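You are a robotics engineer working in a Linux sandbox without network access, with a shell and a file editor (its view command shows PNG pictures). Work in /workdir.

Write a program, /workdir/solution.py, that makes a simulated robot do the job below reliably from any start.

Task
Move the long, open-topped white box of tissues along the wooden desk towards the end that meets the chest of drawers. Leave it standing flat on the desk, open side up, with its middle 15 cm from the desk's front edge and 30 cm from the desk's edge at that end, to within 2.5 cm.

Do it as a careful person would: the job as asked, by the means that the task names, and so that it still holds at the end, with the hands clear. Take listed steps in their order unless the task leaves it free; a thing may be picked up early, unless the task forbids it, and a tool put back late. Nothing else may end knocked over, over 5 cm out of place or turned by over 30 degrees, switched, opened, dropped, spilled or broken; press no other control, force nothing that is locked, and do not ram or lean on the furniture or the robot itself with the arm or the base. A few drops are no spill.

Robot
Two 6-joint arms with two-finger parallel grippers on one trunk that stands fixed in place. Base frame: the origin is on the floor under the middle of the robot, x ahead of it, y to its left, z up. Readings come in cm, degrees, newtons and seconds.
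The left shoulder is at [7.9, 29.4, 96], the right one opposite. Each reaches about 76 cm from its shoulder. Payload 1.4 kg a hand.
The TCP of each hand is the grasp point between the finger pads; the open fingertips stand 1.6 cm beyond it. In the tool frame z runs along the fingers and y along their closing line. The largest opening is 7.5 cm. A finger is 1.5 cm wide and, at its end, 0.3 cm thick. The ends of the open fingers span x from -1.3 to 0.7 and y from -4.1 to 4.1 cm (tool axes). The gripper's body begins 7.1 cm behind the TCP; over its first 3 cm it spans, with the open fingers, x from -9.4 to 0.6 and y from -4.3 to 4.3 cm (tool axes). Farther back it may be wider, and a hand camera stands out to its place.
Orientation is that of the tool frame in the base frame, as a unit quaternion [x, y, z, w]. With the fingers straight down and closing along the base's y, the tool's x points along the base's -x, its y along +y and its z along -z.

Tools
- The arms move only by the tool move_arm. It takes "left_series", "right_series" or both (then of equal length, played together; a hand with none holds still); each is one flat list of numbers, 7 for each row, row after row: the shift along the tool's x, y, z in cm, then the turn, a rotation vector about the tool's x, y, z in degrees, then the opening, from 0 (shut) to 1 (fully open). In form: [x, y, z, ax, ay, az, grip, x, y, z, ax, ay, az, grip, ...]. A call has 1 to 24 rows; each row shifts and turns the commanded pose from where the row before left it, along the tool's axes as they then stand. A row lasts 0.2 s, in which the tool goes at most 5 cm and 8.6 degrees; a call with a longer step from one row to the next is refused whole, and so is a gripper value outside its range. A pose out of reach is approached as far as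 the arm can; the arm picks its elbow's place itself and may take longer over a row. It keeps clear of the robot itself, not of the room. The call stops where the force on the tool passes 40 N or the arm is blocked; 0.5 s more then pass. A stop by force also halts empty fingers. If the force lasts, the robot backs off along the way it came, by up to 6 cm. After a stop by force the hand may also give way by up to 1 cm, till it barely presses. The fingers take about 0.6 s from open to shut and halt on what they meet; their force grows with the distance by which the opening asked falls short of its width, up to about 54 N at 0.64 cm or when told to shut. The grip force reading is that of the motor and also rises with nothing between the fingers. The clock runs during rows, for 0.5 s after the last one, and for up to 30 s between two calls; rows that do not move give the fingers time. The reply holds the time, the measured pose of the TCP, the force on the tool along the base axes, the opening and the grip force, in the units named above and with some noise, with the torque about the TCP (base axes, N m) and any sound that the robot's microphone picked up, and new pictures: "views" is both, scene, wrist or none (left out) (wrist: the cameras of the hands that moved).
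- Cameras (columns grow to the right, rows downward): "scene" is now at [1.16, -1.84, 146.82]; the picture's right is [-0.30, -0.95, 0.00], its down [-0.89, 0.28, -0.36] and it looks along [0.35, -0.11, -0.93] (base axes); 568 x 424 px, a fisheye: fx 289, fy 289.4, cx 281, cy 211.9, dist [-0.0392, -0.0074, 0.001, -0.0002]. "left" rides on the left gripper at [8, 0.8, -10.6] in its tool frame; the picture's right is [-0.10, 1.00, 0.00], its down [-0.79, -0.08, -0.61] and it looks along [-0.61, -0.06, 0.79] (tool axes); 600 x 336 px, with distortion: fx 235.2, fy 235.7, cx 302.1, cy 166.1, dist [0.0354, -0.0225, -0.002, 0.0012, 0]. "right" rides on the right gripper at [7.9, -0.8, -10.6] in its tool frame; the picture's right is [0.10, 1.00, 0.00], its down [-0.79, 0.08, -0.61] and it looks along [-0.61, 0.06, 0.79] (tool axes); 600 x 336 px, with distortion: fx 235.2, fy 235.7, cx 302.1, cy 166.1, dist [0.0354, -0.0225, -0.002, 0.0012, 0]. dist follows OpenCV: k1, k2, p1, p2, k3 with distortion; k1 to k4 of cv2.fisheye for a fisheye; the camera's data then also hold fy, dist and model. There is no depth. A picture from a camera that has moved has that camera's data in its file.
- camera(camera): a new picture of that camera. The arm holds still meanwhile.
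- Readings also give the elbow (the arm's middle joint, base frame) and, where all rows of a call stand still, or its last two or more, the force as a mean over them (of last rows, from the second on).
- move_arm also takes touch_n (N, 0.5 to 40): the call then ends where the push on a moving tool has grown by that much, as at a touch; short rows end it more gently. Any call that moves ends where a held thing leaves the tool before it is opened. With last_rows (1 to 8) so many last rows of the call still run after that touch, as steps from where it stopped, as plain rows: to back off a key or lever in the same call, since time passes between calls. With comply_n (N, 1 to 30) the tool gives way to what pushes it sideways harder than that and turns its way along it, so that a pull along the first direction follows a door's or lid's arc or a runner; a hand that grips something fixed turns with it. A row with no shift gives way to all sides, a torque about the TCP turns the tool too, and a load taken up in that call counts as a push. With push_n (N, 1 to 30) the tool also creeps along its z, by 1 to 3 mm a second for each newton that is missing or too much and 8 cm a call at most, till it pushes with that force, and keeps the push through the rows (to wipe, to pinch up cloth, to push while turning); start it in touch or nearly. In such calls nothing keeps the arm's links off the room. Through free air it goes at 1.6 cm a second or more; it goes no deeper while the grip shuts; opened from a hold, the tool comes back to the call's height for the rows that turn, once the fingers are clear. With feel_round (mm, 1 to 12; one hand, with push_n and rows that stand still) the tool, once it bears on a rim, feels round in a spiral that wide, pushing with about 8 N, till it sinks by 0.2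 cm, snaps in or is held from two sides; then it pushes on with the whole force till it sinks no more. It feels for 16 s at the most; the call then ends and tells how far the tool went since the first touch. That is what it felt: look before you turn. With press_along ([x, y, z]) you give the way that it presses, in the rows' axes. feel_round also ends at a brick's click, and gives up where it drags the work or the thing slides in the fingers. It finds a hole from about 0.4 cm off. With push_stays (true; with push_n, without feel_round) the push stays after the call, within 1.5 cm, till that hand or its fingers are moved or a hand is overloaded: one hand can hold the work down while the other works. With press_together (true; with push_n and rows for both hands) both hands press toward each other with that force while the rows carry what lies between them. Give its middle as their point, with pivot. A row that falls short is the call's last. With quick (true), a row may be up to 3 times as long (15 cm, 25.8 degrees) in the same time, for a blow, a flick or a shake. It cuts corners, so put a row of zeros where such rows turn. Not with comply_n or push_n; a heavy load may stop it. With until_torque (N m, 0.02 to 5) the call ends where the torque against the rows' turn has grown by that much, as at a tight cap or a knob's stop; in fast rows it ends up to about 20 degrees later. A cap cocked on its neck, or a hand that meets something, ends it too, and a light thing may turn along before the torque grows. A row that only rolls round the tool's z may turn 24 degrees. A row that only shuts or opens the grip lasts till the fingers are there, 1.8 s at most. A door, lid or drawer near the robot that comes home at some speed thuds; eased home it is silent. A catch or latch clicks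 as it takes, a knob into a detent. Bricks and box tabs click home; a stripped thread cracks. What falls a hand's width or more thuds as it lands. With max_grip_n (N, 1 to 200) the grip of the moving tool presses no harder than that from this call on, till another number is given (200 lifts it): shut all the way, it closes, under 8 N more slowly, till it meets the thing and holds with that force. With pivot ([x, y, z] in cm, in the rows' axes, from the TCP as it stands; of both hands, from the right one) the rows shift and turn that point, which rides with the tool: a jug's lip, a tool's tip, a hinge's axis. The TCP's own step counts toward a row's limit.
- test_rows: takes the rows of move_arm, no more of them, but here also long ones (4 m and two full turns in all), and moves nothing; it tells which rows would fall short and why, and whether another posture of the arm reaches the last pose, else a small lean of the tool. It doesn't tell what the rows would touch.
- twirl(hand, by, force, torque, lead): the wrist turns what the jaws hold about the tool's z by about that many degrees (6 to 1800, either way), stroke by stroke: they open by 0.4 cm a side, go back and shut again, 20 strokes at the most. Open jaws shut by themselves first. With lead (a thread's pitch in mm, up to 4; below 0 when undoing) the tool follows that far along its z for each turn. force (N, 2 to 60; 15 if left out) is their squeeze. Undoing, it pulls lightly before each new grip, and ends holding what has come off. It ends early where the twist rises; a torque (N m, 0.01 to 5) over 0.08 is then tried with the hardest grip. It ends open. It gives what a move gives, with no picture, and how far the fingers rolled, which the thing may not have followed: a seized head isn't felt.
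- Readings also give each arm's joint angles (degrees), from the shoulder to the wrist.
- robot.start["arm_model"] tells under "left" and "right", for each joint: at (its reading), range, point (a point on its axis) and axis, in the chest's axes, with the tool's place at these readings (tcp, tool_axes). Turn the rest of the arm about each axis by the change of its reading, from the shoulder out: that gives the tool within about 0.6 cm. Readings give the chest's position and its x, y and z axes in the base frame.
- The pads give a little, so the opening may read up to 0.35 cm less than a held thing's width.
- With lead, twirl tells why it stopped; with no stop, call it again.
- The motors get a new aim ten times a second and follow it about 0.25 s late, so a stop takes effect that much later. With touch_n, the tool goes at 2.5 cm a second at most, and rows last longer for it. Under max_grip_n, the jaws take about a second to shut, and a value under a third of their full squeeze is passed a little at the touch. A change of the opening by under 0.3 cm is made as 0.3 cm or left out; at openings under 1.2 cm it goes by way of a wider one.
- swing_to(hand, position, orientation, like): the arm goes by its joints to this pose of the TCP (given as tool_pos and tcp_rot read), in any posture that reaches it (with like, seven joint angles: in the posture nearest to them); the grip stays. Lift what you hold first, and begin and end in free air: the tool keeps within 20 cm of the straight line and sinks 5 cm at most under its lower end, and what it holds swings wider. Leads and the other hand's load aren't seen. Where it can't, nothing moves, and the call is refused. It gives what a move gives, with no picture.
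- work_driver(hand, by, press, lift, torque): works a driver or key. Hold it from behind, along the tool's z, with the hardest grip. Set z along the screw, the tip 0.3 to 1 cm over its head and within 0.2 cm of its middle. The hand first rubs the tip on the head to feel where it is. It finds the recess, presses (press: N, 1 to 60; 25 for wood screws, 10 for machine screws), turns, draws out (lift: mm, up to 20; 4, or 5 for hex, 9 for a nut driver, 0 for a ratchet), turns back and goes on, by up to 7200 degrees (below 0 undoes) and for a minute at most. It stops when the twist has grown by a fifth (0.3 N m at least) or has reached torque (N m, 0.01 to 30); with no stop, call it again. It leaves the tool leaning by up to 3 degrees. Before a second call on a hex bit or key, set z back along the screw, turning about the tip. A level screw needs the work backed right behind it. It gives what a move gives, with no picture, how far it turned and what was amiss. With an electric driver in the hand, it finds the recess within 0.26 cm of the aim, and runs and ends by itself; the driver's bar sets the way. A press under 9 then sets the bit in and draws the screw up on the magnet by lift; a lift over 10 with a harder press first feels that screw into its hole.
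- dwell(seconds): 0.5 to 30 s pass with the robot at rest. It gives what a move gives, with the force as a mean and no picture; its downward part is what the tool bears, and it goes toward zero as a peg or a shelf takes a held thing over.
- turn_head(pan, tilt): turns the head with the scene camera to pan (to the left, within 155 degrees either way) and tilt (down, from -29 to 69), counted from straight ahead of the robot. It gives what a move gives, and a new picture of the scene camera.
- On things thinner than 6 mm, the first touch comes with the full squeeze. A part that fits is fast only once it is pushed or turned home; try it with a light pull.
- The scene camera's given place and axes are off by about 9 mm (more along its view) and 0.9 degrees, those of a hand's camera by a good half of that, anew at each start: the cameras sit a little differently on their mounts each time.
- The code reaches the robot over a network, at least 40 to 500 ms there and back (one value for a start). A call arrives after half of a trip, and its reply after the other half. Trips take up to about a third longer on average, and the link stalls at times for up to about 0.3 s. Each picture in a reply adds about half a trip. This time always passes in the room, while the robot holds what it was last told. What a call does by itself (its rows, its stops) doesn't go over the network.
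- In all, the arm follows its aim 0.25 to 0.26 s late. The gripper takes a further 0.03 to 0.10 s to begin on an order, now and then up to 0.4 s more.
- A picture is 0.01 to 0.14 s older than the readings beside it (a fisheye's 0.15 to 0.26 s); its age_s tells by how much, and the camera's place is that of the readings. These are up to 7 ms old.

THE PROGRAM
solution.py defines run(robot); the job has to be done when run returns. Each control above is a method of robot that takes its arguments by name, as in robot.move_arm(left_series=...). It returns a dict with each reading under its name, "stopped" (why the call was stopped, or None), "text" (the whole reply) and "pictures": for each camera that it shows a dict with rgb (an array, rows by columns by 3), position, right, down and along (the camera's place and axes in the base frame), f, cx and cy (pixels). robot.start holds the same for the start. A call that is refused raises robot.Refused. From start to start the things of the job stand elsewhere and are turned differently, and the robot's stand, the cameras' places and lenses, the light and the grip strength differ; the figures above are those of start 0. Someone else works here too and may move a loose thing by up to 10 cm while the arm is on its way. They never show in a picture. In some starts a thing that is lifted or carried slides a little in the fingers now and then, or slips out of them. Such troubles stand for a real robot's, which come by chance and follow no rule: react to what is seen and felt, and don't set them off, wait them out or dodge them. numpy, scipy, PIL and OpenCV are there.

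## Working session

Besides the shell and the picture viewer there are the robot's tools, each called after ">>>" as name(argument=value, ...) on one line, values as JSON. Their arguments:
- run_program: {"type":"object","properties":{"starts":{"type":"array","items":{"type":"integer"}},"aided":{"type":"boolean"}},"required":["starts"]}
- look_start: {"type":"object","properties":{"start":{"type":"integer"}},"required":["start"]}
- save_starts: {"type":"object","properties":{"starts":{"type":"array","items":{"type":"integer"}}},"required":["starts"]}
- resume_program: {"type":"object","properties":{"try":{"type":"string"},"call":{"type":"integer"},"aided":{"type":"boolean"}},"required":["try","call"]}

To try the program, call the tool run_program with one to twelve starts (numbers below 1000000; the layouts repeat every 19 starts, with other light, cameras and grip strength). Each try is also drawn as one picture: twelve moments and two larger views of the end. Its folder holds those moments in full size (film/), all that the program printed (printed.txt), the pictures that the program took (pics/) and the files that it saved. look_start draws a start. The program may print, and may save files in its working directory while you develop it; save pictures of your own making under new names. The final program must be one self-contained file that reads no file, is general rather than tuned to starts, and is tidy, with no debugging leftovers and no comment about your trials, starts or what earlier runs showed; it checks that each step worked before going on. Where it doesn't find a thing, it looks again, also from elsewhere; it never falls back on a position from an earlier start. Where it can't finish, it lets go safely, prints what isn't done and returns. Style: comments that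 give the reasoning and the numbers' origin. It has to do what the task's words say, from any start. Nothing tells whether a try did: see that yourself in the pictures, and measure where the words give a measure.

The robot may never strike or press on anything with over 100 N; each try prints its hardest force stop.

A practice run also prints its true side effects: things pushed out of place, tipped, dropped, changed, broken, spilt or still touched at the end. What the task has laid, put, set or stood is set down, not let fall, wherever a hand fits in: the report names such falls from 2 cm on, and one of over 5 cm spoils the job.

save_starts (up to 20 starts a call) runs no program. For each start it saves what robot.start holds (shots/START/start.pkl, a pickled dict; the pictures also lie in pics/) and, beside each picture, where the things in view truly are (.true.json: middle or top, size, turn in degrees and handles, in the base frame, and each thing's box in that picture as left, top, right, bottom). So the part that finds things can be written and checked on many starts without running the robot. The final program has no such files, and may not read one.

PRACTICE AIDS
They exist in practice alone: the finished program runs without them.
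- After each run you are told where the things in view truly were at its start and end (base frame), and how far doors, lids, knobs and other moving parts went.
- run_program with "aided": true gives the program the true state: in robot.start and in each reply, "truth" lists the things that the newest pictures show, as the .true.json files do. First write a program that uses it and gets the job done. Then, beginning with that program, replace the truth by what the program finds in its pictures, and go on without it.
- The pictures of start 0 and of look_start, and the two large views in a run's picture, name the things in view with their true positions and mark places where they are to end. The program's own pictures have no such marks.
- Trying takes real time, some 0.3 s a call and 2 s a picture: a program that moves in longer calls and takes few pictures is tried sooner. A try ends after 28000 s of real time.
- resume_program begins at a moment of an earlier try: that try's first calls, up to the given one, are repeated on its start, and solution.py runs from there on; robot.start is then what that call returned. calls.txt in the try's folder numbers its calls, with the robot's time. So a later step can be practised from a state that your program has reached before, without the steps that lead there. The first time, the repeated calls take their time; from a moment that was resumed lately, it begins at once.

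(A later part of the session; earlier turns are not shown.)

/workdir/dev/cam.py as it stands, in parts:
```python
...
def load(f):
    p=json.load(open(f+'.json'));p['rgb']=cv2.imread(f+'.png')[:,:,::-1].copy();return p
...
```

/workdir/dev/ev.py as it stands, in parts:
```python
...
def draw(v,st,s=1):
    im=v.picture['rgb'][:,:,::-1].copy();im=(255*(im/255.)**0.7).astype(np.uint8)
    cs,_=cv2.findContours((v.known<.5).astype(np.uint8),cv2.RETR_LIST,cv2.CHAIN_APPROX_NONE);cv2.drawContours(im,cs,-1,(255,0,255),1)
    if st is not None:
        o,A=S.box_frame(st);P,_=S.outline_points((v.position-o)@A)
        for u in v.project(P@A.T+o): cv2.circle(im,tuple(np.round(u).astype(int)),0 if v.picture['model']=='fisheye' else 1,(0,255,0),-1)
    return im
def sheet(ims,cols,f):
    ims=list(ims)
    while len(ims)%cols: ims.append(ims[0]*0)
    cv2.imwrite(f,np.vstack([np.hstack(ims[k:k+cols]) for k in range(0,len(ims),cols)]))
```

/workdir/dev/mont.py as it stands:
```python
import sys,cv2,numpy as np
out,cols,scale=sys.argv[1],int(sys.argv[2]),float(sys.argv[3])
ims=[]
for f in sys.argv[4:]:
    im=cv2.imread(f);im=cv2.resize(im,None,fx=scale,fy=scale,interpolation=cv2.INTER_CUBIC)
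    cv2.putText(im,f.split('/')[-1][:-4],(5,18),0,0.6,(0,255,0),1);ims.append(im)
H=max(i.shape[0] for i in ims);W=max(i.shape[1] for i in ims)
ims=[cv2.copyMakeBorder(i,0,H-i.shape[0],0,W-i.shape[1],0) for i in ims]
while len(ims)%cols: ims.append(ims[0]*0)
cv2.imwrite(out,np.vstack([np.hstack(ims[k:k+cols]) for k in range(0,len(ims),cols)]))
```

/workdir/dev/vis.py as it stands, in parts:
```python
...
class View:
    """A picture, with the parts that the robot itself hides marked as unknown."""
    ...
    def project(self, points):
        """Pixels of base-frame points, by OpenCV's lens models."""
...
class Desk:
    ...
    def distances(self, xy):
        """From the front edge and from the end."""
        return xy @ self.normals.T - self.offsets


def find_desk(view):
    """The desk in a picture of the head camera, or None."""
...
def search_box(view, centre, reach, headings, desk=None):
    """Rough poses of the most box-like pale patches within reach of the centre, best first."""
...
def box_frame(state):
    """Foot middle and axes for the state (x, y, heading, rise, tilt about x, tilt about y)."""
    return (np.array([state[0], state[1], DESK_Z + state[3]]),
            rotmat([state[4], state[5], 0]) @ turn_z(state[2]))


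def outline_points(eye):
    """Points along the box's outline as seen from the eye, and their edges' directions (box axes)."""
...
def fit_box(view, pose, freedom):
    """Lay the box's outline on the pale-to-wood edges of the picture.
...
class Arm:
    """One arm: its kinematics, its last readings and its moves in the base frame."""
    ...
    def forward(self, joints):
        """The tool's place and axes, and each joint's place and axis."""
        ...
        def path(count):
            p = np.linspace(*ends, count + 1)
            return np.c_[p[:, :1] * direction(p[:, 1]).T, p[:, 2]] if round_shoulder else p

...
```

```bash
cd /workdir && grep -v "text" runs/008_start33/moves.txt | cut -c1-260; grep text runs/008_start33/moves.txt | sort | uniq -c | cut -c1-500 | head -20; echo; grep -v text runs/008_start24/moves.txt | cut -c1-260 | head -64
```

```text
   left 16 [13.95 55.1  99.54] 7.5 0.0 {} True
      asked [ 14.  55. 100.] err [-0.05  0.1  -0.46] rot err [-0.53  0.32  0.05] F [0.5, 1.4, -0.7] T [0.04, -0.02, -0.01] q [-72.7   8.3  92.3  80.   90.2   2.4] t 3.8
   right 12 [ 13.94 -54.88  99.91] 7.5 0.1 {} True
      asked [ 14. -55. 100.] err [-0.06  0.12 -0.09] rot err [0.14 0.18 0.53] F [-0.7, 3.5, -2.5] T [-0.08, 0.0, 0.01] q [-72.5   7.5  92.3  80.4  90.1   2. ] t 6.8
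FIT fisheye [ 55.8  -27.91  89.2    0.    -0.     0.  ] 0.96 0.43
PLAN ('right', 2, 25, array([52.07, 13.73,  1.56])) [52.07 13.73  1.56]
   right 2 [ 13.95 -54.9   99.92] 7.5 0.0 {} True
   right 14 [ 46.11 -34.83  93.53] 7.5 0.1 {} True
      asked [ 45.8  -34.55  92.74] err [ 0.31 -0.28  0.79] rot err [ 0.28 -1.13 -1.01] F [-1.2, -1.6, 2.1] T [0.05, -0.01, -0.03] q [-7.5 15.4 98.5 40.2 87.3 -4.9] t 14.4
FIT radial [ 56.   -27.83  88.67   1.14   1.67  -2.02] 0.91 0
   right 6 [ 52.58 -39.19  86.25] 7.5 0.2 {} True
      asked [ 53.   -39.23  86.74] err [-0.42  0.04 -0.49] rot err [-0.53  0.77  0.04] F [-4.6, 1.4, 0.0] T [0.0, 0.04, -0.01] q [-11.6  36.   84.7  35.2  86.3  -9.6] t 16.4
FIT fisheye [ 55.83 -27.84  89.55   0.    -0.     0.  ] 0.75 0
   right 7 [ 55.51 -39.48  81.33] 7.5 0.1 {'touch_n': 18} True
      asked [ 55.54 -39.29  81.3 ] err [-0.03 -0.19  0.03] rot err [-0.04  0.51  0.5 ] F [-6.9, 1.4, 0.6] T [0.0, 0.06, -0.03] q [-11.4  46.3  78.9  30.8  85.7  -9.7] t 19.9
FIT fisheye [ 55.81 -27.82  89.28   0.    -0.     0.  ] 0.71 0.2
   right 2 [ 55.86 -39.5   81.34] 0.42 13.5 {'max_grip_n': 12.0} True
FIT fisheye [ 55.72 -27.73  89.83   0.    -0.     0.  ] 0.73 0.21
   right 12 [ 54.89 -25.16  81.3 ] 0.4 11.6 {} True
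      asked [ 54.5  -24.56  81.34] err [ 0.39 -0.6  -0.04] rot err [-0.81 -0.1   0.17] F [5.6, -1.1, 0.1] T [-0.06, 0.04, 0.09] q [ 6.4 42.9 85.3 26.8 94.   6.3] t 29.4
FIT fisheye [ 54.9  -14.2   89.59  -0.    -0.    -0.  ] 0.71 0
   right 12 [ 52.68 -10.    81.38] 0.4 12.1 {} True
      asked [ 53.34 -10.24  81.34] err [-0.66  0.24  0.04] rot err [0.26 0.69 0.21] F [-4.4, -3.1, -0.4] T [-0.09, -0.07, 0.06] q [ 24.6  47.9  75.7  34.1 100.3  23.6] t 32.7
FIT fisheye [53.   -0.04 89.29  0.    0.   -0.  ] 0.64 0
   right 11 [53.12  4.24 83.54] 0.4 11.2 {} True
      asked [51.74  3.78 81.34] err [1.38 0.46 2.2 ] rot err [ 2.32 -2.5  -0.37] F [-10.0, -9.8, 2.3] T [0.09, -0.19, 0.12] q [ 37.9  69.8  29.4  57.5 105.5  36.6] t 35.7
FIT fisheye [52.35 12.61 89.27  0.    0.    0.  ] 0.41 0
   right 3 [53.35  4.78 83.37] 0.4 11.8 {} True
      asked [52.83  5.36 81.34] err [ 0.52 -0.58  2.03] rot err [ 2.09 -2.86  0.02] F [-5.9, -5.6, 5.1] T [-0.05, 0.1, 0.12] q [ 38.3  74.7  20.1  61.8 106.1  36.9] t 36.8
FIT fisheye [52.32 12.91 89.35  0.    0.    0.  ] 0.39 0
   right 3 [52.    3.58 80.46] 0.4 12.2 {} False
      asked [53.08  5.61 81.34] err [-1.08 -2.03 -0.88] rot err [-1.71  0.5  -0.01] F [7.0, 6.9, 0.0] T [0.08, -0.07, 0.08] q [ 38.4  74.9  25.3  61.5 106.9  37.1] t 38.4
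   right 2 [52.32  3.89 80.94] 7.48 0.0 {} True
   right 7 [47.47  4.14 90.65] 7.48 0.0 {} True
      asked [47.52  4.19 91.  ] err [-0.05 -0.05 -0.35] rot err [-0.07  0.59  0.33] F [8.5, 7.6, 1.8] T [-0.03, 0.06, 0.04] q [ 41.9  59.1  33.1  69.7 107.5  40.3] t 41.9
   right 28 [ 13.66 -54.81  99.64] 7.48 0.0 {} True
      asked [ 14. -55. 100.] err [-0.34  0.19 -0.36] rot err [ 0.79 -1.04 -0.46] F [0.7, -4.7, 2.2] T [0.0, -0.03, -0.03] q [-73.9   7.4  93.1  80.   88.8   1.6] t 48.7
FIT fisheye [52.47 13.01 89.76 -0.    0.    0.  ] 0.87 0.43
      1       text ["left joints allow a turn about the tool's z of: [120.0, -120.0]"]
      1       text ["right hand out of reach, approached as far as the arm can: row 1 (row 1: the arm can't take that pose from this posture; short by 0.3 cm and 0.0 degrees)", "right joints allow a turn about the tool's z of: [80.0, 0.0]"]
      1       text ["right hand out of reach, approached as far as the arm can: row 1 (row 1: the arm can't take that pose from this posture; short by 0.8 cm and 1.0 degrees)", "right joints allow a turn about the tool's z of: [80.0, 0.0]", 'stops so far: 1, the hardest at 40 N', 'stopped in row 2 (right hand): the force on the tool passed its limit at 40 N (the readings are from after the stop); the commanded pose is now the measured one']
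      1       text ["right joints allow a turn about the tool's z of: [110.0, -130.0]"]
      1       text ["right joints allow a turn about the tool's z of: [120.0, -120.0]", 'stops so far: 1, the hardest at 40 N']
      1       text ["right joints allow a turn about the tool's z of: [120.0, -120.0]"]
      3       text ["right joints allow a turn about the tool's z of: [130.0, -110.0]"]
      1       text ["right joints allow a turn about the tool's z of: [70.0, -10.0]", 'stops so far: 1, the hardest at 40 N']
      1       text ["right joints allow a turn about the tool's z of: [80.0, -10.0]"]
      1       text ["right joints allow a turn about the tool's z of: [90.0, -140.0]"]

   left 16 [13.98 55.2  99.78] 7.5 0.0 {} True
      asked [ 14.  55. 100.] err [-0.02  0.2  -0.22] rot err [-0.05  0.25  0.21] F [0.5, 1.2, 0.7] T [0.04, -0.01, 0.02] q [-72.8   8.1  91.9  80.2  90.2   2.5] t 3.8
   right 12 [ 14.03 -55.18  99.72] 7.5 0.1 {} True
      asked [ 14. -55. 100.] err [ 0.03 -0.18 -0.28] rot err [0.37 0.29 0.27] F [1.7, -3.5, 0.7] T [-0.03, 0.05, -0.01] q [-72.6   8.4  91.7  80.4  90.2   2.1] t 6.9
FIT fisheye [ 45.22 -15.66  89.18  -0.    -0.    -0.  ] 0.83 0.41
PLAN ('right', 2, 15, array([50.27, 10.31,  1.56])) [51.71 17.73  1.56]
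   right 2 [ 14.02 -55.17  99.73] 7.5 0.0 {} True
   right 14 [ 37.7  -22.47  94.48] 7.5 0.1 {} True
      asked [ 37.82 -22.33  94.24] err [-0.12 -0.14  0.24] rot err [ 0.02 -0.74 -0.21] F [-1.8, -0.8, 0.4] T [0.08, -0.02, 0.0] q [ 13.4   7.3 104.1  53.3  93.9  14. ] t 14.3
FIT radial [ 46.07 -14.26  87.64   0.35   1.52  -0.4 ] 0.8 0
   right 6 [ 43.99 -25.61  86.7 ] 7.5 0.1 {} True
      asked [ 44.01 -25.64  86.64] err [-0.02  0.03  0.06] rot err [-0.92  0.54 -0.19] F [-3.0, 0.9, -0.1] T [-0.02, 0.01, -0.03] q [  7.   24.6 100.   41.3  93.3   9.1] t 16.5
FIT fisheye [ 45.22 -15.68  89.19  -0.    -0.    -0.  ] 0.68 0
   right 8 [ 46.06 -25.63  81.14] 7.5 0.0 {'touch_n': 18} True
      asked [ 45.56 -25.7   80.85] err [0.5  0.07 0.29] rot err [ 0.06 -0.4   0.06] F [-0.6, 1.0, 0.9] T [-0.01, 0.04, -0.03] q [  6.3  32.9 100.9  30.9  92.2   8.4] t 20.1
FIT fisheye [ 45.22 -15.67  89.08  -0.    -0.    -0.  ] 0.63 0
   right 2 [ 45.96 -25.81  80.89] 0.41 20.7 {'max_grip_n': 12.0} True
FIT fisheye [ 45.09 -15.03  90.05  -0.    -0.    -0.  ] 0.64 0
   right 11 [ 48.68 -11.31  81.  ] 0.4 20.5 {} True
      asked [ 48.86 -11.11  80.89] err [-0.18 -0.2   0.11] rot err [-0.18  0.12  0.13] F [-5.1, -3.3, -0.2] T [-0.05, -0.01, 0.04] q [23.8 46.5 77.7 42.2 97.  25.6] t 29.2
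FIT fisheye [48.23 -1.61 89.5  -0.    0.   -0.  ] 0.65 0
   right 10 [51.9   0.55 82.81] 0.38 19.8 {} True
      asked [50.66  0.61 80.89] err [ 1.24 -0.06  1.92] rot err [ 1.3  -2.6  -0.05] F [-8.0, -8.1, 2.6] T [-0.06, -0.19, 0.08] q [33.9 72.3 24.4 68.  99.6 35.9] t 32.2
FIT fisheye [50.5   8.93 89.12 -0.    0.    0.  ] 0.52 0
   right 3 [50.99  0.11 80.85] 0.4 20.0 {} True
      asked [51.68  1.94 80.89] err [-0.69 -1.83 -0.04] rot err [-0.82  0.48 -0.  ] F [-1.4, -1.7, 0.5] T [-0.11, 0.02, 0.04] q [34.  78.8 15.4 74.2 99.6 36. ] t 33.5
FIT fisheye [50.43  9.05 88.81 -0.    0.    0.  ] 0.48 0
   right 2 [50.66  0.86 81.02] 0.38 19.5 {} True
      asked [50.9   1.37 80.89] err [-0.24 -0.51  0.13] rot err [-0.85 -0.11 -0.26] F [0.6, -1.7, 2.0] T [-0.16, -0.11, 0.04] q [ 35.   79.6  13.4  75.1 100.2  36.7] t 34.9
FIT fisheye [50.16  9.7  89.01 -0.    0.    0.  ] 0.44 0
   right 2 [50.82  0.96 81.27] 0.38 19.8 {} True
      asked [50.8   1.47 80.89] err [ 0.02 -0.51  0.38] rot err [-0.52 -0.57 -0.12] F [0.7, -1.0, 3.1] T [-0.14, 0.12, 0.0] q [ 35.   79.3  13.6  74.8 100.2  36.7] t 36.0
FIT fisheye [50.2   9.72 89.23 -0.    0.    0.  ] 0.45 0
   right 2 [50.66  0.91 81.06] 0.38 19.5 {} True
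      asked [50.88  1.56 80.89] err [-0.22 -0.65  0.17] rot err [-0.74 -0.22  0.02] F [-0.8, -2.5, 4.1] T [-0.22, -0.01, 0.1] q [ 35.   79.   14.6  74.4 100.2  36.8] t 37.2
FIT fisheye [50.19  9.77 89.18 -0.    0.    0.  ] 0.45 0
   right 2 [50.69  1.07 81.17] 0.38 19.7 {} True
      asked [50.74  1.45 80.89] err [-0.05 -0.38  0.28] rot err [-0.47 -0.34 -0.31] F [0.8, -2.1, 4.6] T [-0.2, 0.21, 0.08] q [ 35.1  79.4  13.5  74.8 100.1  37.2] t 39.1
FIT fisheye [50.21  9.85 88.76 -0.    0.    0.  ] 0.45 0
   right 2 [50.64  1.32 81.2 ] 0.4 19.5 {} True
      asked [50.83  1.53 80.89] err [-0.19 -0.21  0.31] rot err [-0.14 -0.35 -0.26] F [-2.2, -4.0, 4.0] T [-0.25, 0.07, 0.04] q [35.3 78.2 16.  73.4 99.9 37.3] t 40.2
FIT fisheye [50.13 10.08 88.7  -0.    0.    0.  ] 0.43 0
   right 2 [49.92  2.38 79.22] 7.48 0.1 {} True
   right 8 [48.1   2.54 88.95] 7.48 0.1 {} True
      asked [46.98  2.31 91.  ] err [ 1.12  0.23 -2.05] rot err [ 1.8  -1.89 -0.02] F [-3.5, -3.8, -0.2] T [0.04, -0.08, 0.02] q [37.2 68.4 17.9 79.6 97.9 39.2] t 43.9
   right 2 [47.76  2.29 89.21] 7.48 0.1 {} True
      asked [48.1   2.54 91.  ] err [-0.34 -0.25 -1.79] rot err [-0.46  0.48  0.06] F [-3.1, -2.9, -0.1] T [0.0, -0.05, 0.04] q [37.2 68.1 17.8 80.8 97.9 39.1] t 44.7
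   right 28 [ 14.07 -54.71  99.73] 7.48 0.1 {} True
      asked [ 14. -55. 100.] err [ 0.07  0.29 -0.27] rot err [ 0.07  0.09 -0.21] F [0.9, 0.2, 0.5] T [-0.03, -0.04, -0.07] q [-72.4   7.1  93.2  79.8  90.    2.8] t 51.7
FIT fisheye [50.16 10.3  88.62 -0.   -0.    0.  ] 0.83 0.46
PLAN ('left', 0, 15, array([51.75, 17.72,  1.56])) [51.75 17.72  1.56]
   left 2 [13.96 55.16 99.83] 7.5 0.1 {} True
   left 17 [42.8  17.14 94.51] 7.5 0.0 {} True
      asked [43.02 17.25 94.24] err [-0.22 -0.11  0.27] rot err [-0.22 -0.06 -0.5 ] F [-3.1, 1.1, -0.6] T [-0.01, 0.04, -0.04] q [19.2 22.  85.4 58.1 94.3 16.9] t 59.6
FIT radial [49.53 11.34 86.71  0.16  0.52  0.52] 0.8 0
   left 6 [48.49 22.86 87.01] 7.5 0.0 {} True
      asked [48.68 22.66 86.85] err [-0.19  0.2   0.16] rot err [0.7  0.03 0.61] F [-2.7, -0.3, 0.6] T [0.07, 0.06, 0.04] q [ 9.8 34.2 84.4 46.7 92.4  6.7] t 61.8
FIT fisheye [50.17 10.32 88.77 -0.   -0.    0.  ] 0.82 0.24
   left 8 [50.4  22.25 81.46] 7.5 0.0 {'touch_n': 18} True
      asked [50.23 22.57 81.05] err [ 0.17 -0.32  0.41] rot err [-0.23 -0.52 -0.32] F [-2.9, 1.2, 1.0] T [0.01, 0.03, -0.01] q [ 9.9 42.  84.6 38.  91.6  6.2] t 65.5
FIT fisheye [50.16 10.37 88.94 -0.   -0.    0.  ] 0.78 0.3
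   left 2 [50.58 22.22 81.31] 0.23 13.5 {'max_grip_n': 12.0} True
FIT fisheye [50.26 10.08 89.39 -0.   -0.    0.  ] 0.78 0.31
   left 7 [52.14 29.71 81.33] 0.23 13.2 {} True
```

```bash
cd /workdir && cat dev/t6.py; cat dev/ev.py; cat dev/ev1.py; python - <<'EOF'
import sys,pickle,numpy as np
sys.path.insert(0,'dev')
import vis
class R: start=pickle.load(open('shots/5/start.pkl','rb'))
a=vis.Arm(R,'right')
for q3 in (5,10,15,20,25,30,35,40,45,50,55,60,70):
    j=np.radians([0,50,q3,40,90,0]);p=a.forward(j)[2]
    print(q3,np.linalg.norm(p[3]-p[1]).round(2))
EOF
```

```text
from ev import *
import json
for n in range(19):
    start=pickle.load(open(f'shots/{n}/start.pkl','rb'));rb=types.SimpleNamespace(start=start)
    arms=[S.Arm(rb,'left'),S.Arm(rb,'right')]
    t={th['name']:th for th in json.load(open(f'shots/{n}/pics/000_scene.true.json'))['things']}
    d=t['desk front strip']['top'];goal=np.array([d[0]+1.5,d[1]+65,np.pi/2]);out=[]
    for dx,dy in [(0,0),(10,0),(0,-10),(7,-7)]:
        box=np.array([*t['tissue box']['centre'][:2],np.pi/2])+[dx,dy,0];s='';t0=time.time()
        for k in range(4):
            if np.linalg.norm(box-goal)<1: break
            p=S.plan_slide(arms,box,goal)
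            if p is None: s+='NONE';break
            box=p[3];s+='%s%d>%.0f '%(p[0].hand[0],p[2],box[1])
        out.append('%-22s'%s)
    print(n,*out,round(time.time()-t0,1))
import sys,pickle,glob,time,types,importlib
sys.path.insert(0,'dev');sys.path.insert(0,'.')
import numpy as np,cv2
import vis as S
np.set_printoptions(precision=2,suppress=True,linewidth=160)
def entries(pat):
    for f in sorted(glob.glob(pat+'/log.pkl')):
        n=int(f.split('start')[1].split('/')[0])
        start=pickle.load(open(f'shots/{n%19}/start.pkl','rb'))
        rb=types.SimpleNamespace(start=start)
        arms=[S.Arm(rb,'left'),S.Arm(rb,'right')]
        for e in pickle.load(open(f,'rb'))['log']:
            r=e['r']
            for a in arms:
                if a.hand+'_tool_pos' in r: a.read(r)
            if e['tag']=='survey':
                for a in arms:
                    a.pos=np.array([14,55*a.side,100.]);a.rot=S.hand_axes(np.radians(75)*a.side,0);a.joints=np.radians([-72.5,7.5,90,82,90,2])
            yield n,e,arms
def draw(v,st,s=1):
    im=v.picture['rgb'][:,:,::-1].copy();im=(255*(im/255.)**0.7).astype(np.uint8)
    cs,_=cv2.findContours((v.known<.5).astype(np.uint8),cv2.RETR_LIST,cv2.CHAIN_APPROX_NONE);cv2.drawContours(im,cs,-1,(255,0,255),1)
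    if st is not None:
        o,A=S.box_frame(st);P,_=S.outline_points((v.position-o)@A)
        for u in v.project(P@A.T+o): cv2.circle(im,tuple(np.round(u).astype(int)),0 if v.picture['model']=='fisheye' else 1,(0,255,0),-1)
    return im
def sheet(ims,cols,f):
    ims=list(ims)
    while len(ims)%cols: ims.append(ims[0]*0)
    cv2.imwrite(f,np.vstack([np.hstack(ims[k:k+cols]) for k in range(0,len(ims),cols)]))
from ev import *
ims=[];E={}
for n,e,arms in entries(sys.argv[1]):
    if not (e['tag']=='survey' or e['tag'].startswith('held')): continue
    t0=time.time()
    v=S.View(e['r']['pictures']['scene'],arms[0].all_parts()+arms[1].all_parts(),4)
    d=e['desk']['top'];fx,ey=d[0]-13.5,d[1]+95;c=e['box']['centre']
    true=np.array([c[0]-fx,ey-c[1]])
    if e['tag']=='survey':
        desk=S.find_desk(v)
        if desk is None: print(n,'no desk');continue
        poses=S.search_box(v,np.array([45.,-10]),60,np.radians(np.arange(0,180,10)),desk)
    else: poses=S.search_box(v,np.array(c[:2]),10,np.radians(np.arange(70,111,10)),desk)+[np.array([*c[:2],np.pi/2])]
    st,q=S.best_fit(v,poses,(0.01,0.001));sc=S.best_fit(v,[p for p in poses if np.linalg.norm(p[:2]-c[:2])>10],(0.01,0.001))[1]
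    err=desk.distances(st[:2])-true
    k=e['tag']+('_far' if true[1]>35 else '_goal');E.setdefault(k,[]).append([*err,np.degrees(S.half_turn(st[2]-np.radians(e['box']['yaw']))),sc,q,np.degrees(np.arccos(desk.normals[0]@desk.normals[1]))-90,time.time()-t0])
    if len(sys.argv)>2 and true[1]<35: print(n,k,np.array(E[k][-1]))
    if e['tag']!='survey': ims.append(draw(v,st)[90:330,80:480])
for k,v in E.items():
    v=np.array(v);print(k,len(v),'\n  mean',v.mean(0),'\n  min ',v.min(0),'\n  max ',v.max(0))
sheet(ims[::2][:9],3,'dev/m1.png')
5 51.48
10 51.6
15 51.63
20 51.56
25 51.38
30 51.11
35 50.75
40 50.28
45 49.73
50 49.07
55 48.33
60 47.49
70 45.54
```

```bash
cd /workdir && python dev/mont.py /tmp/m.png 2 1.5 runs/007_start36/pics/005_scene.png runs/007_start24/pics/005_scene.png 2>&1 | tail -2; for d in runs/00[678]_*; do echo $d $(grep -B1 -E "^PLAN" $d/moves.txt | grep FIT | awk '{print $(NF-1)"/"$NF}') $(tail -1 $d/moves.txt | awk '{print $(NF-1)"/"$NF}'); done
```

```text
runs/006_start0 0.81/0.4 0.88/0.39 0.92/0.39 0.81/0.42
runs/006_start1 0.76/0.4 0.59/0.39
runs/006_start11 0.84/0.44 0.99/0.37 0.9/0.43
runs/006_start13 0.63/0.43 0.62/0.46
runs/006_start4 0.87/0.44 0.92/0.42
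runs/006_start6 0.74/0.43 0.72/0.42 0.68/0.46
runs/007_start21 0.77/0.39 0.94/0.46 0.85/0.46 0.86/0.41
runs/007_start22 0.79/0.43 0.9/0.4 0.95/0.48 0.74/0.43
runs/007_start24 0.83/0.4 0.86/0.41 0.83/0.41
runs/007_start26 0.73/0.43 0.8/0.45
runs/007_start27 0.79/0.41 0.9/0.4 0.81/0.39
runs/007_start28 0.81/0.41 0.78/0.37
runs/007_start29 0.82/0.47 0.83/0.39
runs/007_start31 0.64/0.52 0.65/0.5 0.69/0.41 0.6/0.43
runs/007_start33 1.0/0.41 0.87/0.39
runs/007_start34 0.83/0.39 0.84/0.39 0.86/0.37
runs/007_start35 0.87/0.45 0.98/0.41 0.65/0.46
runs/007_start36 0.59/0.48 0.71/0.43 0.66/0.51 0.59/0.49
runs/008_start24 0.83/0.41 0.83/0.46 0.83/0.41
runs/008_start33 0.96/0.43 0.87/0.43
```

```bash
cd /workdir && cat > dev/ev5.py <<'EOF'
from ev import *
def surveys(pats):
    for pat in pats:
        for f in sorted(glob.glob(pat+'/fits.pkl')):
            L=pickle.load(open(f,'rb'))
            k0=L[0]['known']
            for i,e in enumerate(L):
                if e['picture']['model']=='fisheye' and (i==0 or i==len(L)-1 or (e['known']!=k0).mean()<0.01):
                    v=S.View(e['picture'],[],0);v.known=e['known'].astype(np.float32)
                    yield f.split('/')[1],i,v,e
if __name__=='__main__':
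    ims=[]
    for name,i,v,e in surveys(sys.argv[1:]):
        if i: continue
        desk=S.find_desk(v)
        poses=S.search_box(v,np.array([45.0, 0.0]), 70, np.radians(np.arange(0, 180, 10)), desk)
        fits=sorted([S.fit_box(v,p,S.FLAT) for p in poses],key=lambda f:-f[1])
        other=[f for f in fits if np.linalg.norm(f[0][:2]-fits[0][0][:2])>10]
        im=draw(v,fits[0][0])
        if other:
            o,A=S.box_frame(other[0][0]);P,_=S.outline_points((v.position-o)@A)
            for u in v.project(P@A.T+o): cv2.circle(im,tuple(np.round(u).astype(int)),0,(255,0,0),-1)
            print(name,fits[0][1],other[0][1],desk.distances(other[0][0][:2]),np.degrees(other[0][0][2]))
        ims.append(cv2.resize(im[90:290,190:490],None,fx=2.5,fy=2.5,interpolation=cv2.INTER_CUBIC))
    sheet(ims,2,'dev/m1.png')
EOF
python dev/ev5.py runs/007_start36 runs/007_start31 runs/006_start13 runs/007_start33
```

```text
007_start36 0.5862068965517241 0.4827586206896552 [62.44 14.24] 133.74514172125006
007_start31 0.6433566433566433 0.5172413793103449 [63.18 13.84] 127.89484437924253
006_start13 0.6344827586206897 0.43448275862068964 [66.38 42.13] 106.58839044551013
007_start33 1.0 0.4068965517241379 [56.64 10.68] 135.1187402084373
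```

View /workdir/dev/m1.png

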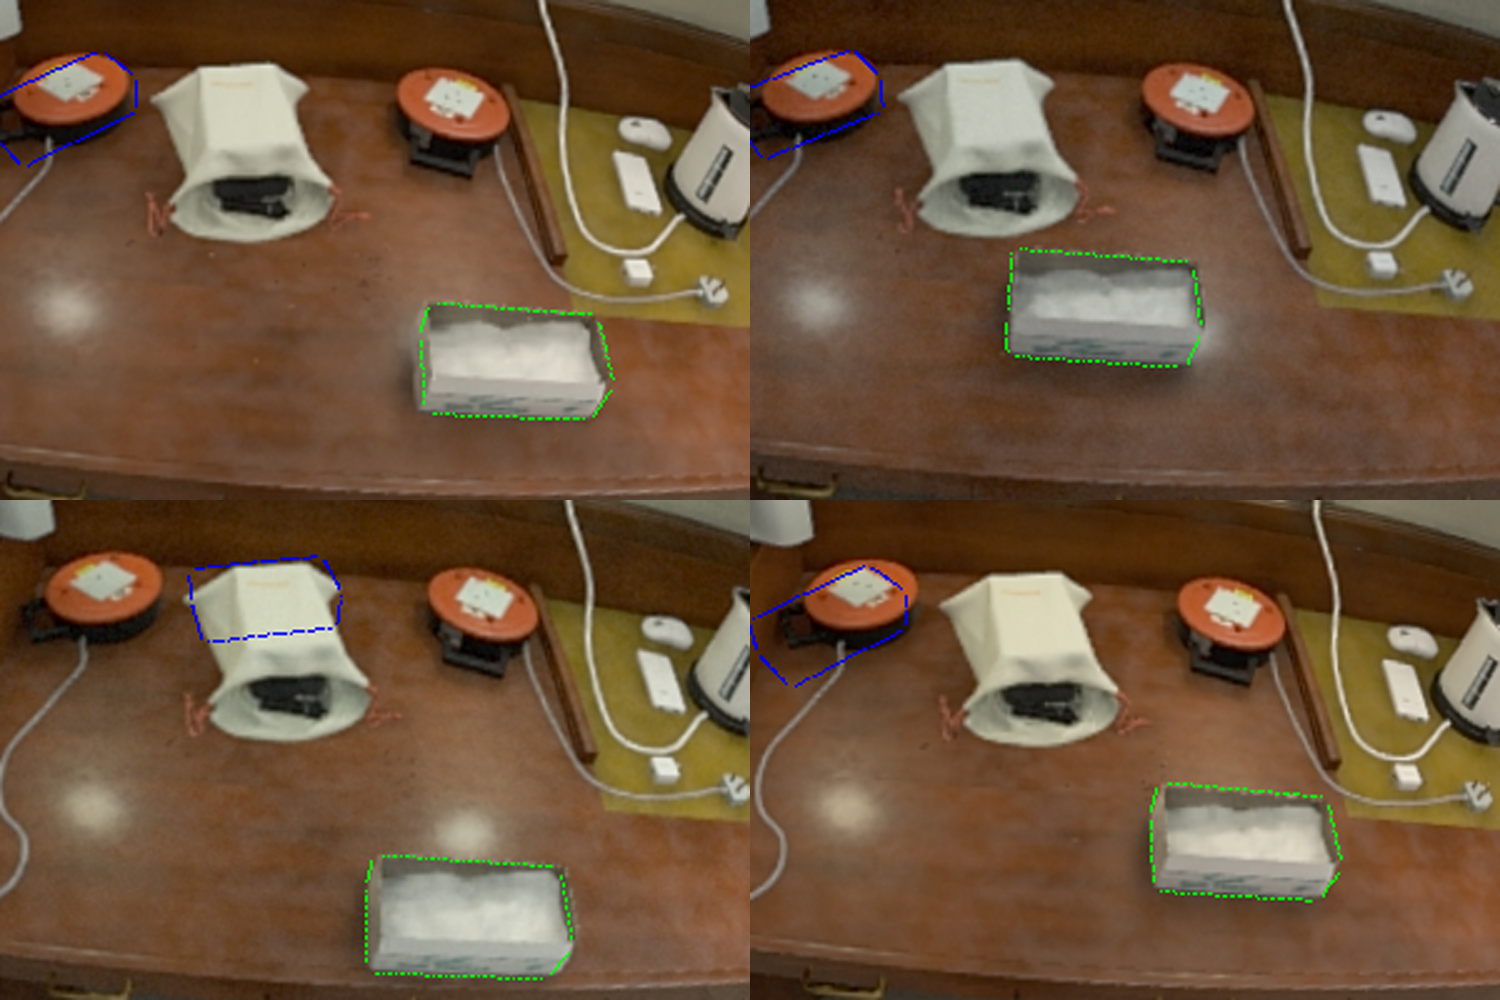

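```bash
cd /workdir && cat > dev/ev6.py <<'EOF'
from ev5 import *
from multiprocessing import Pool
def one(a):
    name,i,v,e=a
    desk=S.find_desk(v)
    poses=S.search_box(v,np.array([45.0, 0.0]), 70, np.radians(np.arange(0, 180, 10)), desk)
    fits=sorted([S.fit_box(v,p,S.FLAT) for p in poses],key=lambda f:-f[1])
    other=[(round(f[1],2),*np.round(f[0][:2]).astype(int).tolist()) for f in fits if np.linalg.norm(f[0][:2]-fits[0][0][:2])>10]
    return name,i,round(fits[0][1],2),len(poses),[tuple(map(float,o)) for o in other if o[1]<82][:2],[tuple(map(float,o)) for o in other][:1]
if __name__=='__main__':
    cv2.setNumThreads(1)
    with Pool(4) as p:
        for r in p.map(one,list(surveys(sys.argv[1:]))): print(*r)
EOF
nproc; time python dev/ev6.py 'runs/00[678]_*'
```

```text
2
006_start0 0 0.81 12 [(0.24, 78.0, 2.0), (0.22, 78.0, 4.0)] [(0.4, 93.0, 39.0)]
006_start0 7 0.88 12 [(0.27, 78.0, 3.0), (0.2, 78.0, 4.0)] [(0.39, 100.0, 9.0)]
006_start0 10 0.92 12 [(0.26, 78.0, 3.0), (0.21, 78.0, 4.0)] [(0.39, 92.0, 38.0)]
006_start0 16 0.81 12 [(0.27, 78.0, 2.0), (0.23, 78.0, 3.0)] [(0.42, 92.0, 38.0)]
006_start1 0 0.76 12 [] [(0.4, 107.0, 16.0)]
006_start1 10 0.59 12 [] [(0.39, 107.0, 16.0)]
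006_start11 0 0.84 12 [] [(0.44, 97.0, 37.0)]
006_start11 8 0.99 12 [] [(0.37, 99.0, 39.0)]
006_start11 15 0.9 12 [] [(0.43, 97.0, 37.0)]
006_start13 0 0.63 12 [(0.26, 79.0, -2.0), (0.25, 79.0, -2.0)] [(0.43, 103.0, 4.0)]
006_start13 8 0.62 12 [(0.34, 79.0, 0.0), (0.23, 79.0, 0.0)] [(0.46, 103.0, 4.0)]
006_start4 0 0.87 12 [(0.33, 81.0, 10.0)] [(0.44, 96.0, 43.0)]
006_start4 8 0.92 12 [(0.32, 81.0, 10.0)] [(0.42, 96.0, 43.0)]
006_start6 0 0.74 12 [(0.35, 78.0, 1.0), (0.28, 79.0, -2.0)] [(0.43, 102.0, 4.0)]
006_start6 10 0.72 12 [(0.28, 79.0, -2.0), (0.24, 79.0, -2.0)] [(0.42, 102.0, 4.0)]
006_start6 17 0.68 12 [(0.25, 79.0, -3.0), (0.23, 80.0, -2.0)] [(0.46, 96.0, -31.0)]
007_start21 0 0.77 12 [(0.29, 77.0, 7.0), (0.27, 77.0, 7.0)] [(0.39, 93.0, -20.0)]
007_start21 3 0.94 12 [(0.31, 76.0, 11.0), (0.3, 77.0, 7.0)] [(0.46, 91.0, 43.0)]
007_start21 11 0.85 12 [(0.34, 76.0, 11.0), (0.31, 77.0, 7.0)] [(0.46, 91.0, 42.0)]
007_start21 18 0.86 12 [(0.34, 76.0, 11.0), (0.33, 77.0, 7.0)] [(0.41, 91.0, 43.0)]
007_start22 0 0.79 12 [(0.3, 76.0, 6.0), (0.24, 76.0, 9.0)] [(0.43, 89.0, 42.0)]
007_start22 10 0.9 12 [(0.3, 75.0, 9.0), (0.3, 76.0, 6.0)] [(0.4, 89.0, 42.0)]
007_start22 13 0.95 12 [(0.3, 76.0, 6.0), (0.21, 76.0, 6.0)] [(0.48, 89.0, 42.0)]
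007_start22 20 0.74 12 [(0.36, 75.0, 9.0), (0.27, 76.0, 6.0)] [(0.43, 89.0, 42.0)]
007_start24 0 0.83 12 [(0.3, 78.0, 1.0), (0.28, 78.0, 1.0)] [(0.4, 94.0, -27.0)]
007_start24 15 0.86 12 [(0.26, 78.0, 1.0), (0.24, 81.0, 3.0)] [(0.41, 94.0, 38.0)]
007_start24 23 0.83 12 [(0.3, 78.0, 1.0), (0.29, 78.0, 1.0)] [(0.41, 94.0, -26.0)]
007_start26 0 0.73 12 [(0.27, 80.0, -4.0), (0.26, 80.0, -5.0)] [(0.43, 103.0, 2.0)]
007_start26 9 0.8 12 [(0.28, 80.0, -2.0), (0.27, 80.0, -5.0)] [(0.45, 98.0, -33.0)]
007_start27 0 0.79 12 [] [(0.41, 102.0, -30.0)]
007_start27 7 0.9 12 [] [(0.4, 107.0, 4.0)]
007_start27 14 0.81 12 [] [(0.39, 107.0, 4.0)]
007_start28 0 0.81 12 [] [(0.41, 97.0, -31.0)]
007_start28 9 0.78 12 [] [(0.37, 103.0, 3.0)]
007_start29 0 0.82 12 [(0.29, 78.0, 10.0), (0.27, 74.0, 6.0)] [(0.47, 88.0, 43.0)]
007_start29 8 0.83 12 [(0.3, 78.0, 10.0), (0.29, 74.0, 7.0)] [(0.39, 88.0, 43.0)]
007_start31 0 0.64 12 [(0.33, 79.0, 6.0), (0.29, 80.0, 6.0)] [(0.52, 100.0, 39.0)]
007_start31 13 0.65 12 [(0.33, 79.0, 6.0), (0.21, 80.0, 4.0)] [(0.5, 100.0, 38.0)]
007_start31 16 0.69 12 [(0.32, 79.0, 6.0), (0.26, 80.0, 4.0)] [(0.41, 104.0, 10.0)]
007_start31 23 0.6 12 [(0.32, 79.0, 6.0), (0.27, 80.0, 6.0)] [(0.43, 104.0, 10.0)]
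007_start33 0 1.0 12 [(0.26, 78.0, -3.0), (0.22, 79.0, -3.0)] [(0.41, 94.0, 33.0)]
007_start33 9 0.87 12 [(0.24, 78.0, -3.0), (0.21, 79.0, -3.0)] [(0.39, 95.0, -31.0)]
007_start34 0 0.83 12 [(0.27, 73.0, 1.0), (0.26, 78.0, 5.0)] [(0.39, 87.0, 37.0)]
007_start34 8 0.84 12 [(0.27, 78.0, 5.0), (0.26, 73.0, 1.0)] [(0.39, 87.0, 37.0)]
007_start34 14 0.86 12 [(0.36, 72.0, 5.0), (0.27, 78.0, 5.0)] [(0.37, 87.0, 37.0)]
007_start35 0 0.87 12 [] [(0.45, 97.0, 43.0)]
007_start35 11 0.98 12 [(0.36, 81.0, 10.0)] [(0.41, 97.0, 43.0)]
007_start35 22 0.65 12 [] [(0.46, 97.0, 43.0)]
007_start36 0 0.59 12 [(0.31, 78.0, 5.0), (0.23, 79.0, 3.0)] [(0.48, 98.0, 37.0)]
007_start36 3 0.71 12 [(0.27, 79.0, 3.0), (0.24, 78.0, 5.0)] [(0.43, 98.0, 37.0)]
007_start36 17 0.66 12 [(0.34, 78.0, 5.0), (0.24, 79.0, 3.0)] [(0.51, 98.0, 37.0)]
007_start36 24 0.59 12 [(0.32, 78.0, 5.0), (0.22, 79.0, 3.0)] [(0.49, 98.0, 37.0)]
008_start24 0 0.83 12 [(0.29, 78.0, 1.0), (0.26, 78.0, 1.0)] [(0.41, 94.0, -27.0)]
008_start24 13 0.83 12 [(0.29, 78.0, 1.0), (0.22, 78.0, 4.0)] [(0.46, 94.0, -27.0)]
008_start24 20 0.83 12 [(0.34, 77.0, 5.0), (0.26, 78.0, 1.0)] [(0.41, 94.0, -26.0)]
008_start33 0 0.96 12 [(0.25, 79.0, -3.0), (0.2, 78.0, -2.0)] [(0.43, 95.0, -31.0)]
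008_start33 9 0.87 12 [(0.24, 79.0, -3.0), (0.21, 78.0, -3.0)] [(0.43, 95.0, -31.0)]
real	0m36.820s
user	1m10.316s
sys	0m1.306s
```

```bash
cd /workdir && python - <<'EOF'
import glob,re,numpy as np
np.set_printoptions(precision=2,suppress=True,linewidth=200)
def vec(l): return np.array(re.search(r'\[([^\]]*)\]',l).group(1).split(),float)
for f in sorted(glob.glob('runs/00[67]_*/moves.txt')):
    L=[l for l in open(f) if 'asked' not in l and 'text' not in l]
    held=False
    for i,l in enumerate(L):
        if 'max_grip_n' in l: held=True;k0=i
        elif held and l.startswith('   ') and float(l.split(']')[1].split()[0])>7:
            held=False
            a=[x for x in L[:i] if x.startswith('FIT')][-1];b=[x for x in L[i:] if x.startswith('FIT')][0]
            pa=[x for x in L[:i] if x.startswith('   ')][-1]
            lean=[x for x in L[:i] if x.startswith('PLAN')][-1].split(',')[2]
            n=sum(x.startswith('   ') for x in L[k0+1:i])
            print(f.split('/')[1],l.split()[0],lean,n,'box shift',(vec(b)-vec(a))[:3],'share',a.split()[-2],'tcp jump',vec(l)-vec(pa),'z',vec(pa)[2],'withdraw',vec(L[i+1])-vec(l))
EOF
```

```text
006_start0 right  15 2 box shift [0.   0.   0.26] share 0.52 tcp jump [ 0.07 -0.13  0.03] z 80.56 withdraw [-2.46  0.47  8.13]
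006_start0 left  15 1 box shift [-0.05  0.18 -0.13] share 0.71 tcp jump [0.01 0.05 0.03] z 81.32 withdraw [-2.27  0.    7.57]
006_start1 left  35 5 box shift [-0.11 -0.01  0.48] share 0.58 tcp jump [ 0.08 -0.27  0.05] z 80.78 withdraw [-5.93 -0.07  9.2 ]
006_start11 right  25 3 box shift [0.01 0.01 0.53] share 0.62 tcp jump [-0.03 -0.17  0.07] z 80.61 withdraw [-3.81  0.66  8.71]
006_start11 left  15 2 box shift [-0.02  0.15 -0.28] share 0.71 tcp jump [-0.86  0.31 -0.39] z 80.1 withdraw [-2.64 -0.06  9.61]
006_start13 right  35 3 box shift [ 0.04 -0.76  1.14] share 0.41 tcp jump [0.48 0.46 0.68] z 81.33 withdraw [-5.93  0.27  6.97]
006_start4 left  45 3 box shift [-0.06  0.1  -0.61] share 0.7 tcp jump [-0.75  0.13 -0.54] z 80.9 withdraw [-9.05  0.03  9.9 ]
006_start6 right  25 5 box shift [-0.03 -0.59  0.39] share 0.43 tcp jump [-0.04  0.04 -0.01] z 81.13 withdraw [-4.36  0.45  7.68]
006_start6 left  15 2 box shift [-0.35 -0.02 -1.47] share 0.59 tcp jump [-0.58  0.37 -0.35] z 80.29 withdraw [-2.84  0.06  9.46]
007_start21 right  25 3 box shift [-0.01 -0.05  0.36] share 0.47 tcp jump [0.06 0.33 0.06] z 81.39 withdraw [-4.69 -0.02  8.79]
007_start21 left  15 2 box shift [-0.32 -0.1  -1.64] share 0.7 tcp jump [-0.11  0.27 -0.09] z 80.67 withdraw [-3.16 -0.08  9.23]
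007_start22 right  15 5 box shift [ 0.   -0.06  0.29] share 0.63 tcp jump [0.33 0.11 0.26] z 79.93 withdraw [-3.07  0.07  9.75]
007_start22 left  15 2 box shift [-0.5  -0.03 -1.81] share 0.54 tcp jump [-0.02 -0.03  0.02] z 80.88 withdraw [-2.64  0.3   8.78]
007_start24 right  15 10 box shift [-0.01  0.14 -0.29] share 0.43 tcp jump [0.27 1.25 0.03] z 81.12 withdraw [-3.   -0.83  3.82]
007_start24 left  15 3 box shift [-0.61 -0.26 -2.98] share 0.71 tcp jump [-0.12  0.46 -0.07] z 81.05 withdraw [-2.93  0.1   9.19]
007_start26 right  25 4 box shift [-0.01 -0.34  0.66] share 0.41 tcp jump [ 0.11  0.28 -0.34] z 81.73 withdraw [-4.77  0.05  8.99]
007_start27 right  25 2 box shift [ 0.03 -0.05  0.47] share 0.66 tcp jump [-0.05  0.36  0.03] z 80.17 withdraw [-4.76  0.42  9.74]
007_start27 left  25 2 box shift [-0.01  0.26 -0.04] share 0.69 tcp jump [-1.01  0.42 -0.42] z 81.3 withdraw [-4.37  0.1   9.64]
007_start28 right  35 4 box shift [-0.05  0.06  0.5 ] share 0.41 tcp jump [0.56 0.61 0.63] z 81.52 withdraw [-6.55 -0.59  8.19]
007_start29 left  25 3 box shift [-0.02  0.05  0.24] share 0.68 tcp jump [-0.52  0.32 -0.18] z 79.47 withdraw [-5.4   0.13 11.42]
007_start31 right  25 8 box shift [-0.29 -0.64  2.1 ] share 0.36 tcp jump [-0.25 -0.46 -1.22] z 81.15 withdraw [-4.89 -0.69  9.87]
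007_start31 left  25 2 box shift [-0.13  0.19 -0.46] share 0.54 tcp jump [ 0.03  0.04 -0.01] z 80.98 withdraw [-5.36  0.37  9.62]
007_start33 right  25 5 box shift [ 0.08  0.02 -0.35] share 0.38 tcp jump [-0.01 -0.05 -0.06] z 81.53 withdraw [-4.7   0.2   9.15]
007_start34 right  15 3 box shift [-0.02 -0.14  0.05] share 0.41 tcp jump [-0.13  0.01 -0.53] z 81.71 withdraw [-2.52  0.26  9.51]
007_start34 left  15 1 box shift [-0.13  0.31 -0.65] share 0.7 tcp jump [ 0.   -0.03  0.01] z 80.74 withdraw [-2.85  0.11  9.21]
007_start35 right  25 6 box shift [-0.16 -0.02  1.21] share 0.64 tcp jump [0.67 0.52 0.75] z 77.29 withdraw [-5.63 -0.54 11.47]
007_start35 left  25 6 box shift [-0.44 -0.21 -1.72] share 0.56 tcp jump [-0.11 -0.62 -0.03] z 81.29 withdraw [-4.11  0.18  9.14]
007_start36 right  25 9 box shift [ 0.17 -0.81  2.19] share 0.38 tcp jump [-0.05  0.02 -0.01] z 80.47 withdraw [-4.15 -0.26  8.85]
007_start36 left  15 2 box shift [-0.15 -0.03 -0.61] share 0.54 tcp jump [-0.81  0.26 -0.3 ] z 80.16 withdraw [-3.19 -0.1  10.48]
```

```bash
cd /workdir && cat runs/007_start35/moves.txt; cat runs/007_start35/calls.txt | tr '\n' ';'; ls runs/007_start35/pics | grep png | tr '\n' ' '
```

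```text
   left 15 [14.16 55.03 99.72] 7.52 0.0 {} True
   right 12 [ 14.05 -54.92  99.82] 7.52 0.0 {} True
FIT fisheye [ 61.03 -21.96  88.91   0.     0.    -0.  ] 0.87 0.45
PLAN ('right', 2, 25, array([58.2 ,  3.69,  1.55])) [55.81 25.4   1.55]
   right 2 [ 14.05 -54.92  99.83] 7.52 0.2 {} True
   right 17 [ 50.63 -28.88  93.26] 7.52 0.0 {} True
FIT radial [ 62.85 -23.26  91.13  -1.57  -1.72   1.31] 0.85 0
   right 7 [ 61.31 -34.34  85.8 ] 7.52 0.0 {} True
FIT fisheye [ 61.03 -21.95  88.5    0.     0.    -0.  ] 0.84 0
   right 8 [ 63.03 -34.5   79.5 ] 7.52 0.2 {'touch_n': 18} True
FIT fisheye [ 61.03 -21.78  88.74   0.     0.    -0.  ] 0.7 0.24
   right 2 [ 63.12 -34.49  79.27] 0.44 12.5 {'max_grip_n': 12.0} True
FIT fisheye [ 61.36 -23.01  86.95   0.     0.    -0.  ] 0.74 0.27
   right 11 [ 61.62 -20.42  79.36] 0.44 13.0 {} True
FIT fisheye [59.74 -9.33 88.81  0.    0.   -0.  ] 0.69 0
   right 10 [60.38 -7.21 80.  ] 0.44 12.5 {} True
FIT fisheye [59.39  4.29 88.33  0.    0.   -0.  ] 0.52 0
   right 2 [60.63 -7.19 80.67] 0.44 12.1 {} True
FIT fisheye [57.81  3.67 88.61  0.    0.   -0.  ] 0.64 0
   right 2 [59.26 -7.8  77.91] 0.44 12.5 {} True
FIT fisheye [58.59  4.02 89.07  0.    0.   -0.  ] 0.65 0
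   right 2 [60.59 -7.34 81.36] 0.44 12.3 {} True
FIT fisheye [56.93  3.38 88.86  0.    0.   -0.  ] 0.61 0
   right 3 [58.75 -8.1  77.29] 0.44 12.4 {} True
FIT fisheye [58.37  3.97 88.94  0.    0.   -0.  ] 0.64 0
   right 2 [59.42 -7.58 78.04] 7.48 0.1 {} True
   right 8 [53.79 -8.12 89.51] 7.48 0.1 {} True
   right 25 [ 14.05 -54.99  99.7 ] 7.48 0.1 {} True
FIT fisheye [58.21  3.95 90.15  0.   -0.   -0.  ] 0.98 0.41
PLAN ('left', 0, 25, array([55.81, 25.43,  1.55])) [55.81 25.43  1.55]
   left 2 [14.19 55.04 99.9 ] 7.52 0.0 {} True
   left 22 [47.44 10.61 92.8 ] 7.52 0.0 {} True
FIT radial [58.8   3.32 88.5   0.82  0.1  -1.49] 0.8 0
   left 6 [56.71 14.69 87.13] 7.52 0.1 {} True
FIT fisheye [58.19  3.89 90.34  0.   -0.   -0.  ] 0.71 0
   left 8 [58.86 14.4  81.57] 7.52 0.1 {'touch_n': 18} True
FIT fisheye [58.19  3.86 90.42  0.   -0.   -0.  ] 0.67 0
   left 2 [59.1  14.6  81.36] 0.36 20.1 {'max_grip_n': 12.0} True
FIT fisheye [58.58  3.22 91.9   0.   -0.   -0.  ] 0.62 0.22
   left 11 [58.16 28.66 81.27] 0.32 14.2 {} True
FIT fisheye [57.88 16.32 92.47  0.    0.   -0.  ] 0.57 0.19
   left 8 [56.53 38.17 81.27] 0.36 15.7 {} True
FIT fisheye [55.1  26.27 86.    0.   -0.   -0.  ] 0.57 0.21
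   left 2 [56.52 37.84 81.26] 0.36 15.8 {} True
FIT fisheye [55.75 26.05 88.9   0.   -0.   -0.  ] 0.54 0.18
   left 2 [56.55 37.65 81.3 ] 0.36 16.2 {} True
FIT fisheye [55.67 25.95 88.89  0.   -0.   -0.  ] 0.59 0.17
   left 2 [56.55 37.54 81.29] 0.36 16.1 {} True
FIT fisheye [55.79 25.88 89.34  0.   -0.   -0.  ] 0.58 0.18
   left 2 [56.57 37.18 81.29] 0.36 15.6 {} True
FIT fisheye [55.89 25.52 89.54  0.   -0.   -0.  ] 0.56 0.19
   left 2 [56.46 36.56 81.26] 7.52 0.1 {} True
   left 7 [52.35 36.74 90.4 ] 7.52 0.0 {} True
   left 16 [ 14.03  55.33 100.27] 7.52 0.1 {} True
FIT fisheye [55.45 25.31 87.82  0.    0.   -0.  ] 0.65 0.46
1 3.8 s move_arm;2 7.4 s move_arm;3 9.1 s turn_head;4 9.9 s camera;5 12.4 s move_arm;6 16.9 s move_arm;7 17.5 s camera;8 20.2 s move_arm;9 20.7 s camera;10 24.9 s move_arm;11 25.5 s camera;12 32.2 s move_arm;13 32.7 s camera;14 36.5 s move_arm;15 37.0 s camera;16 40.4 s move_arm;17 40.9 s camera;18 42.7 s move_arm;19 43.2 s camera;20 44.8 s move_arm;21 45.4 s camera;22 47.1 s move_arm;23 47.6 s camera;24 49.4 s move_arm;25 50.1 s camera;26 52.3 s move_arm;27 54.9 s move_arm;28 60.8 s move_arm;29 62.1 s move_arm;30 63.7 s turn_head;31 64.6 s camera;32 67.2 s move_arm;33 72.8 s move_arm;34 73.4 s camera;35 75.9 s move_arm;36 76.4 s camera;37 80.5 s move_arm;38 81.4 s camera;39 87.8 s move_arm;40 88.4 s camera;41 92.0 s move_arm;42 92.6 s camera;43 95.5 s move_arm;44 96.1 s camera;45 98.1 s move_arm;46 98.8 s camera;47 100.6 s move_arm;48 101.1 s camera;49 103.1 s move_arm;50 103.7 s camera;51 105.5 s move_arm;52 106.0 s camera;53 108.3 s move_arm;54 111.0 s move_arm;55 115.3 s move_arm;56 116.9 s turn_head;57 117.6 s camera;000_left.png 000_right.png 000_scene.png 004_scene.png 005_scene.png 009_right.png 011_scene.png 013_scene.png 016_scene.png 018_scene.png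 020_scene.png 022_scene.png 024_scene.png 026_scene.png 028_scene.png 034_scene.png 035_scene.png 039_left.png 041_scene.png 043_scene.png 046_scene.png 048_scene.png 050_scene.png 052_scene.png 054_scene.png 056_scene.png 058_scene.png 063_scene.png 064_scene.png 
```

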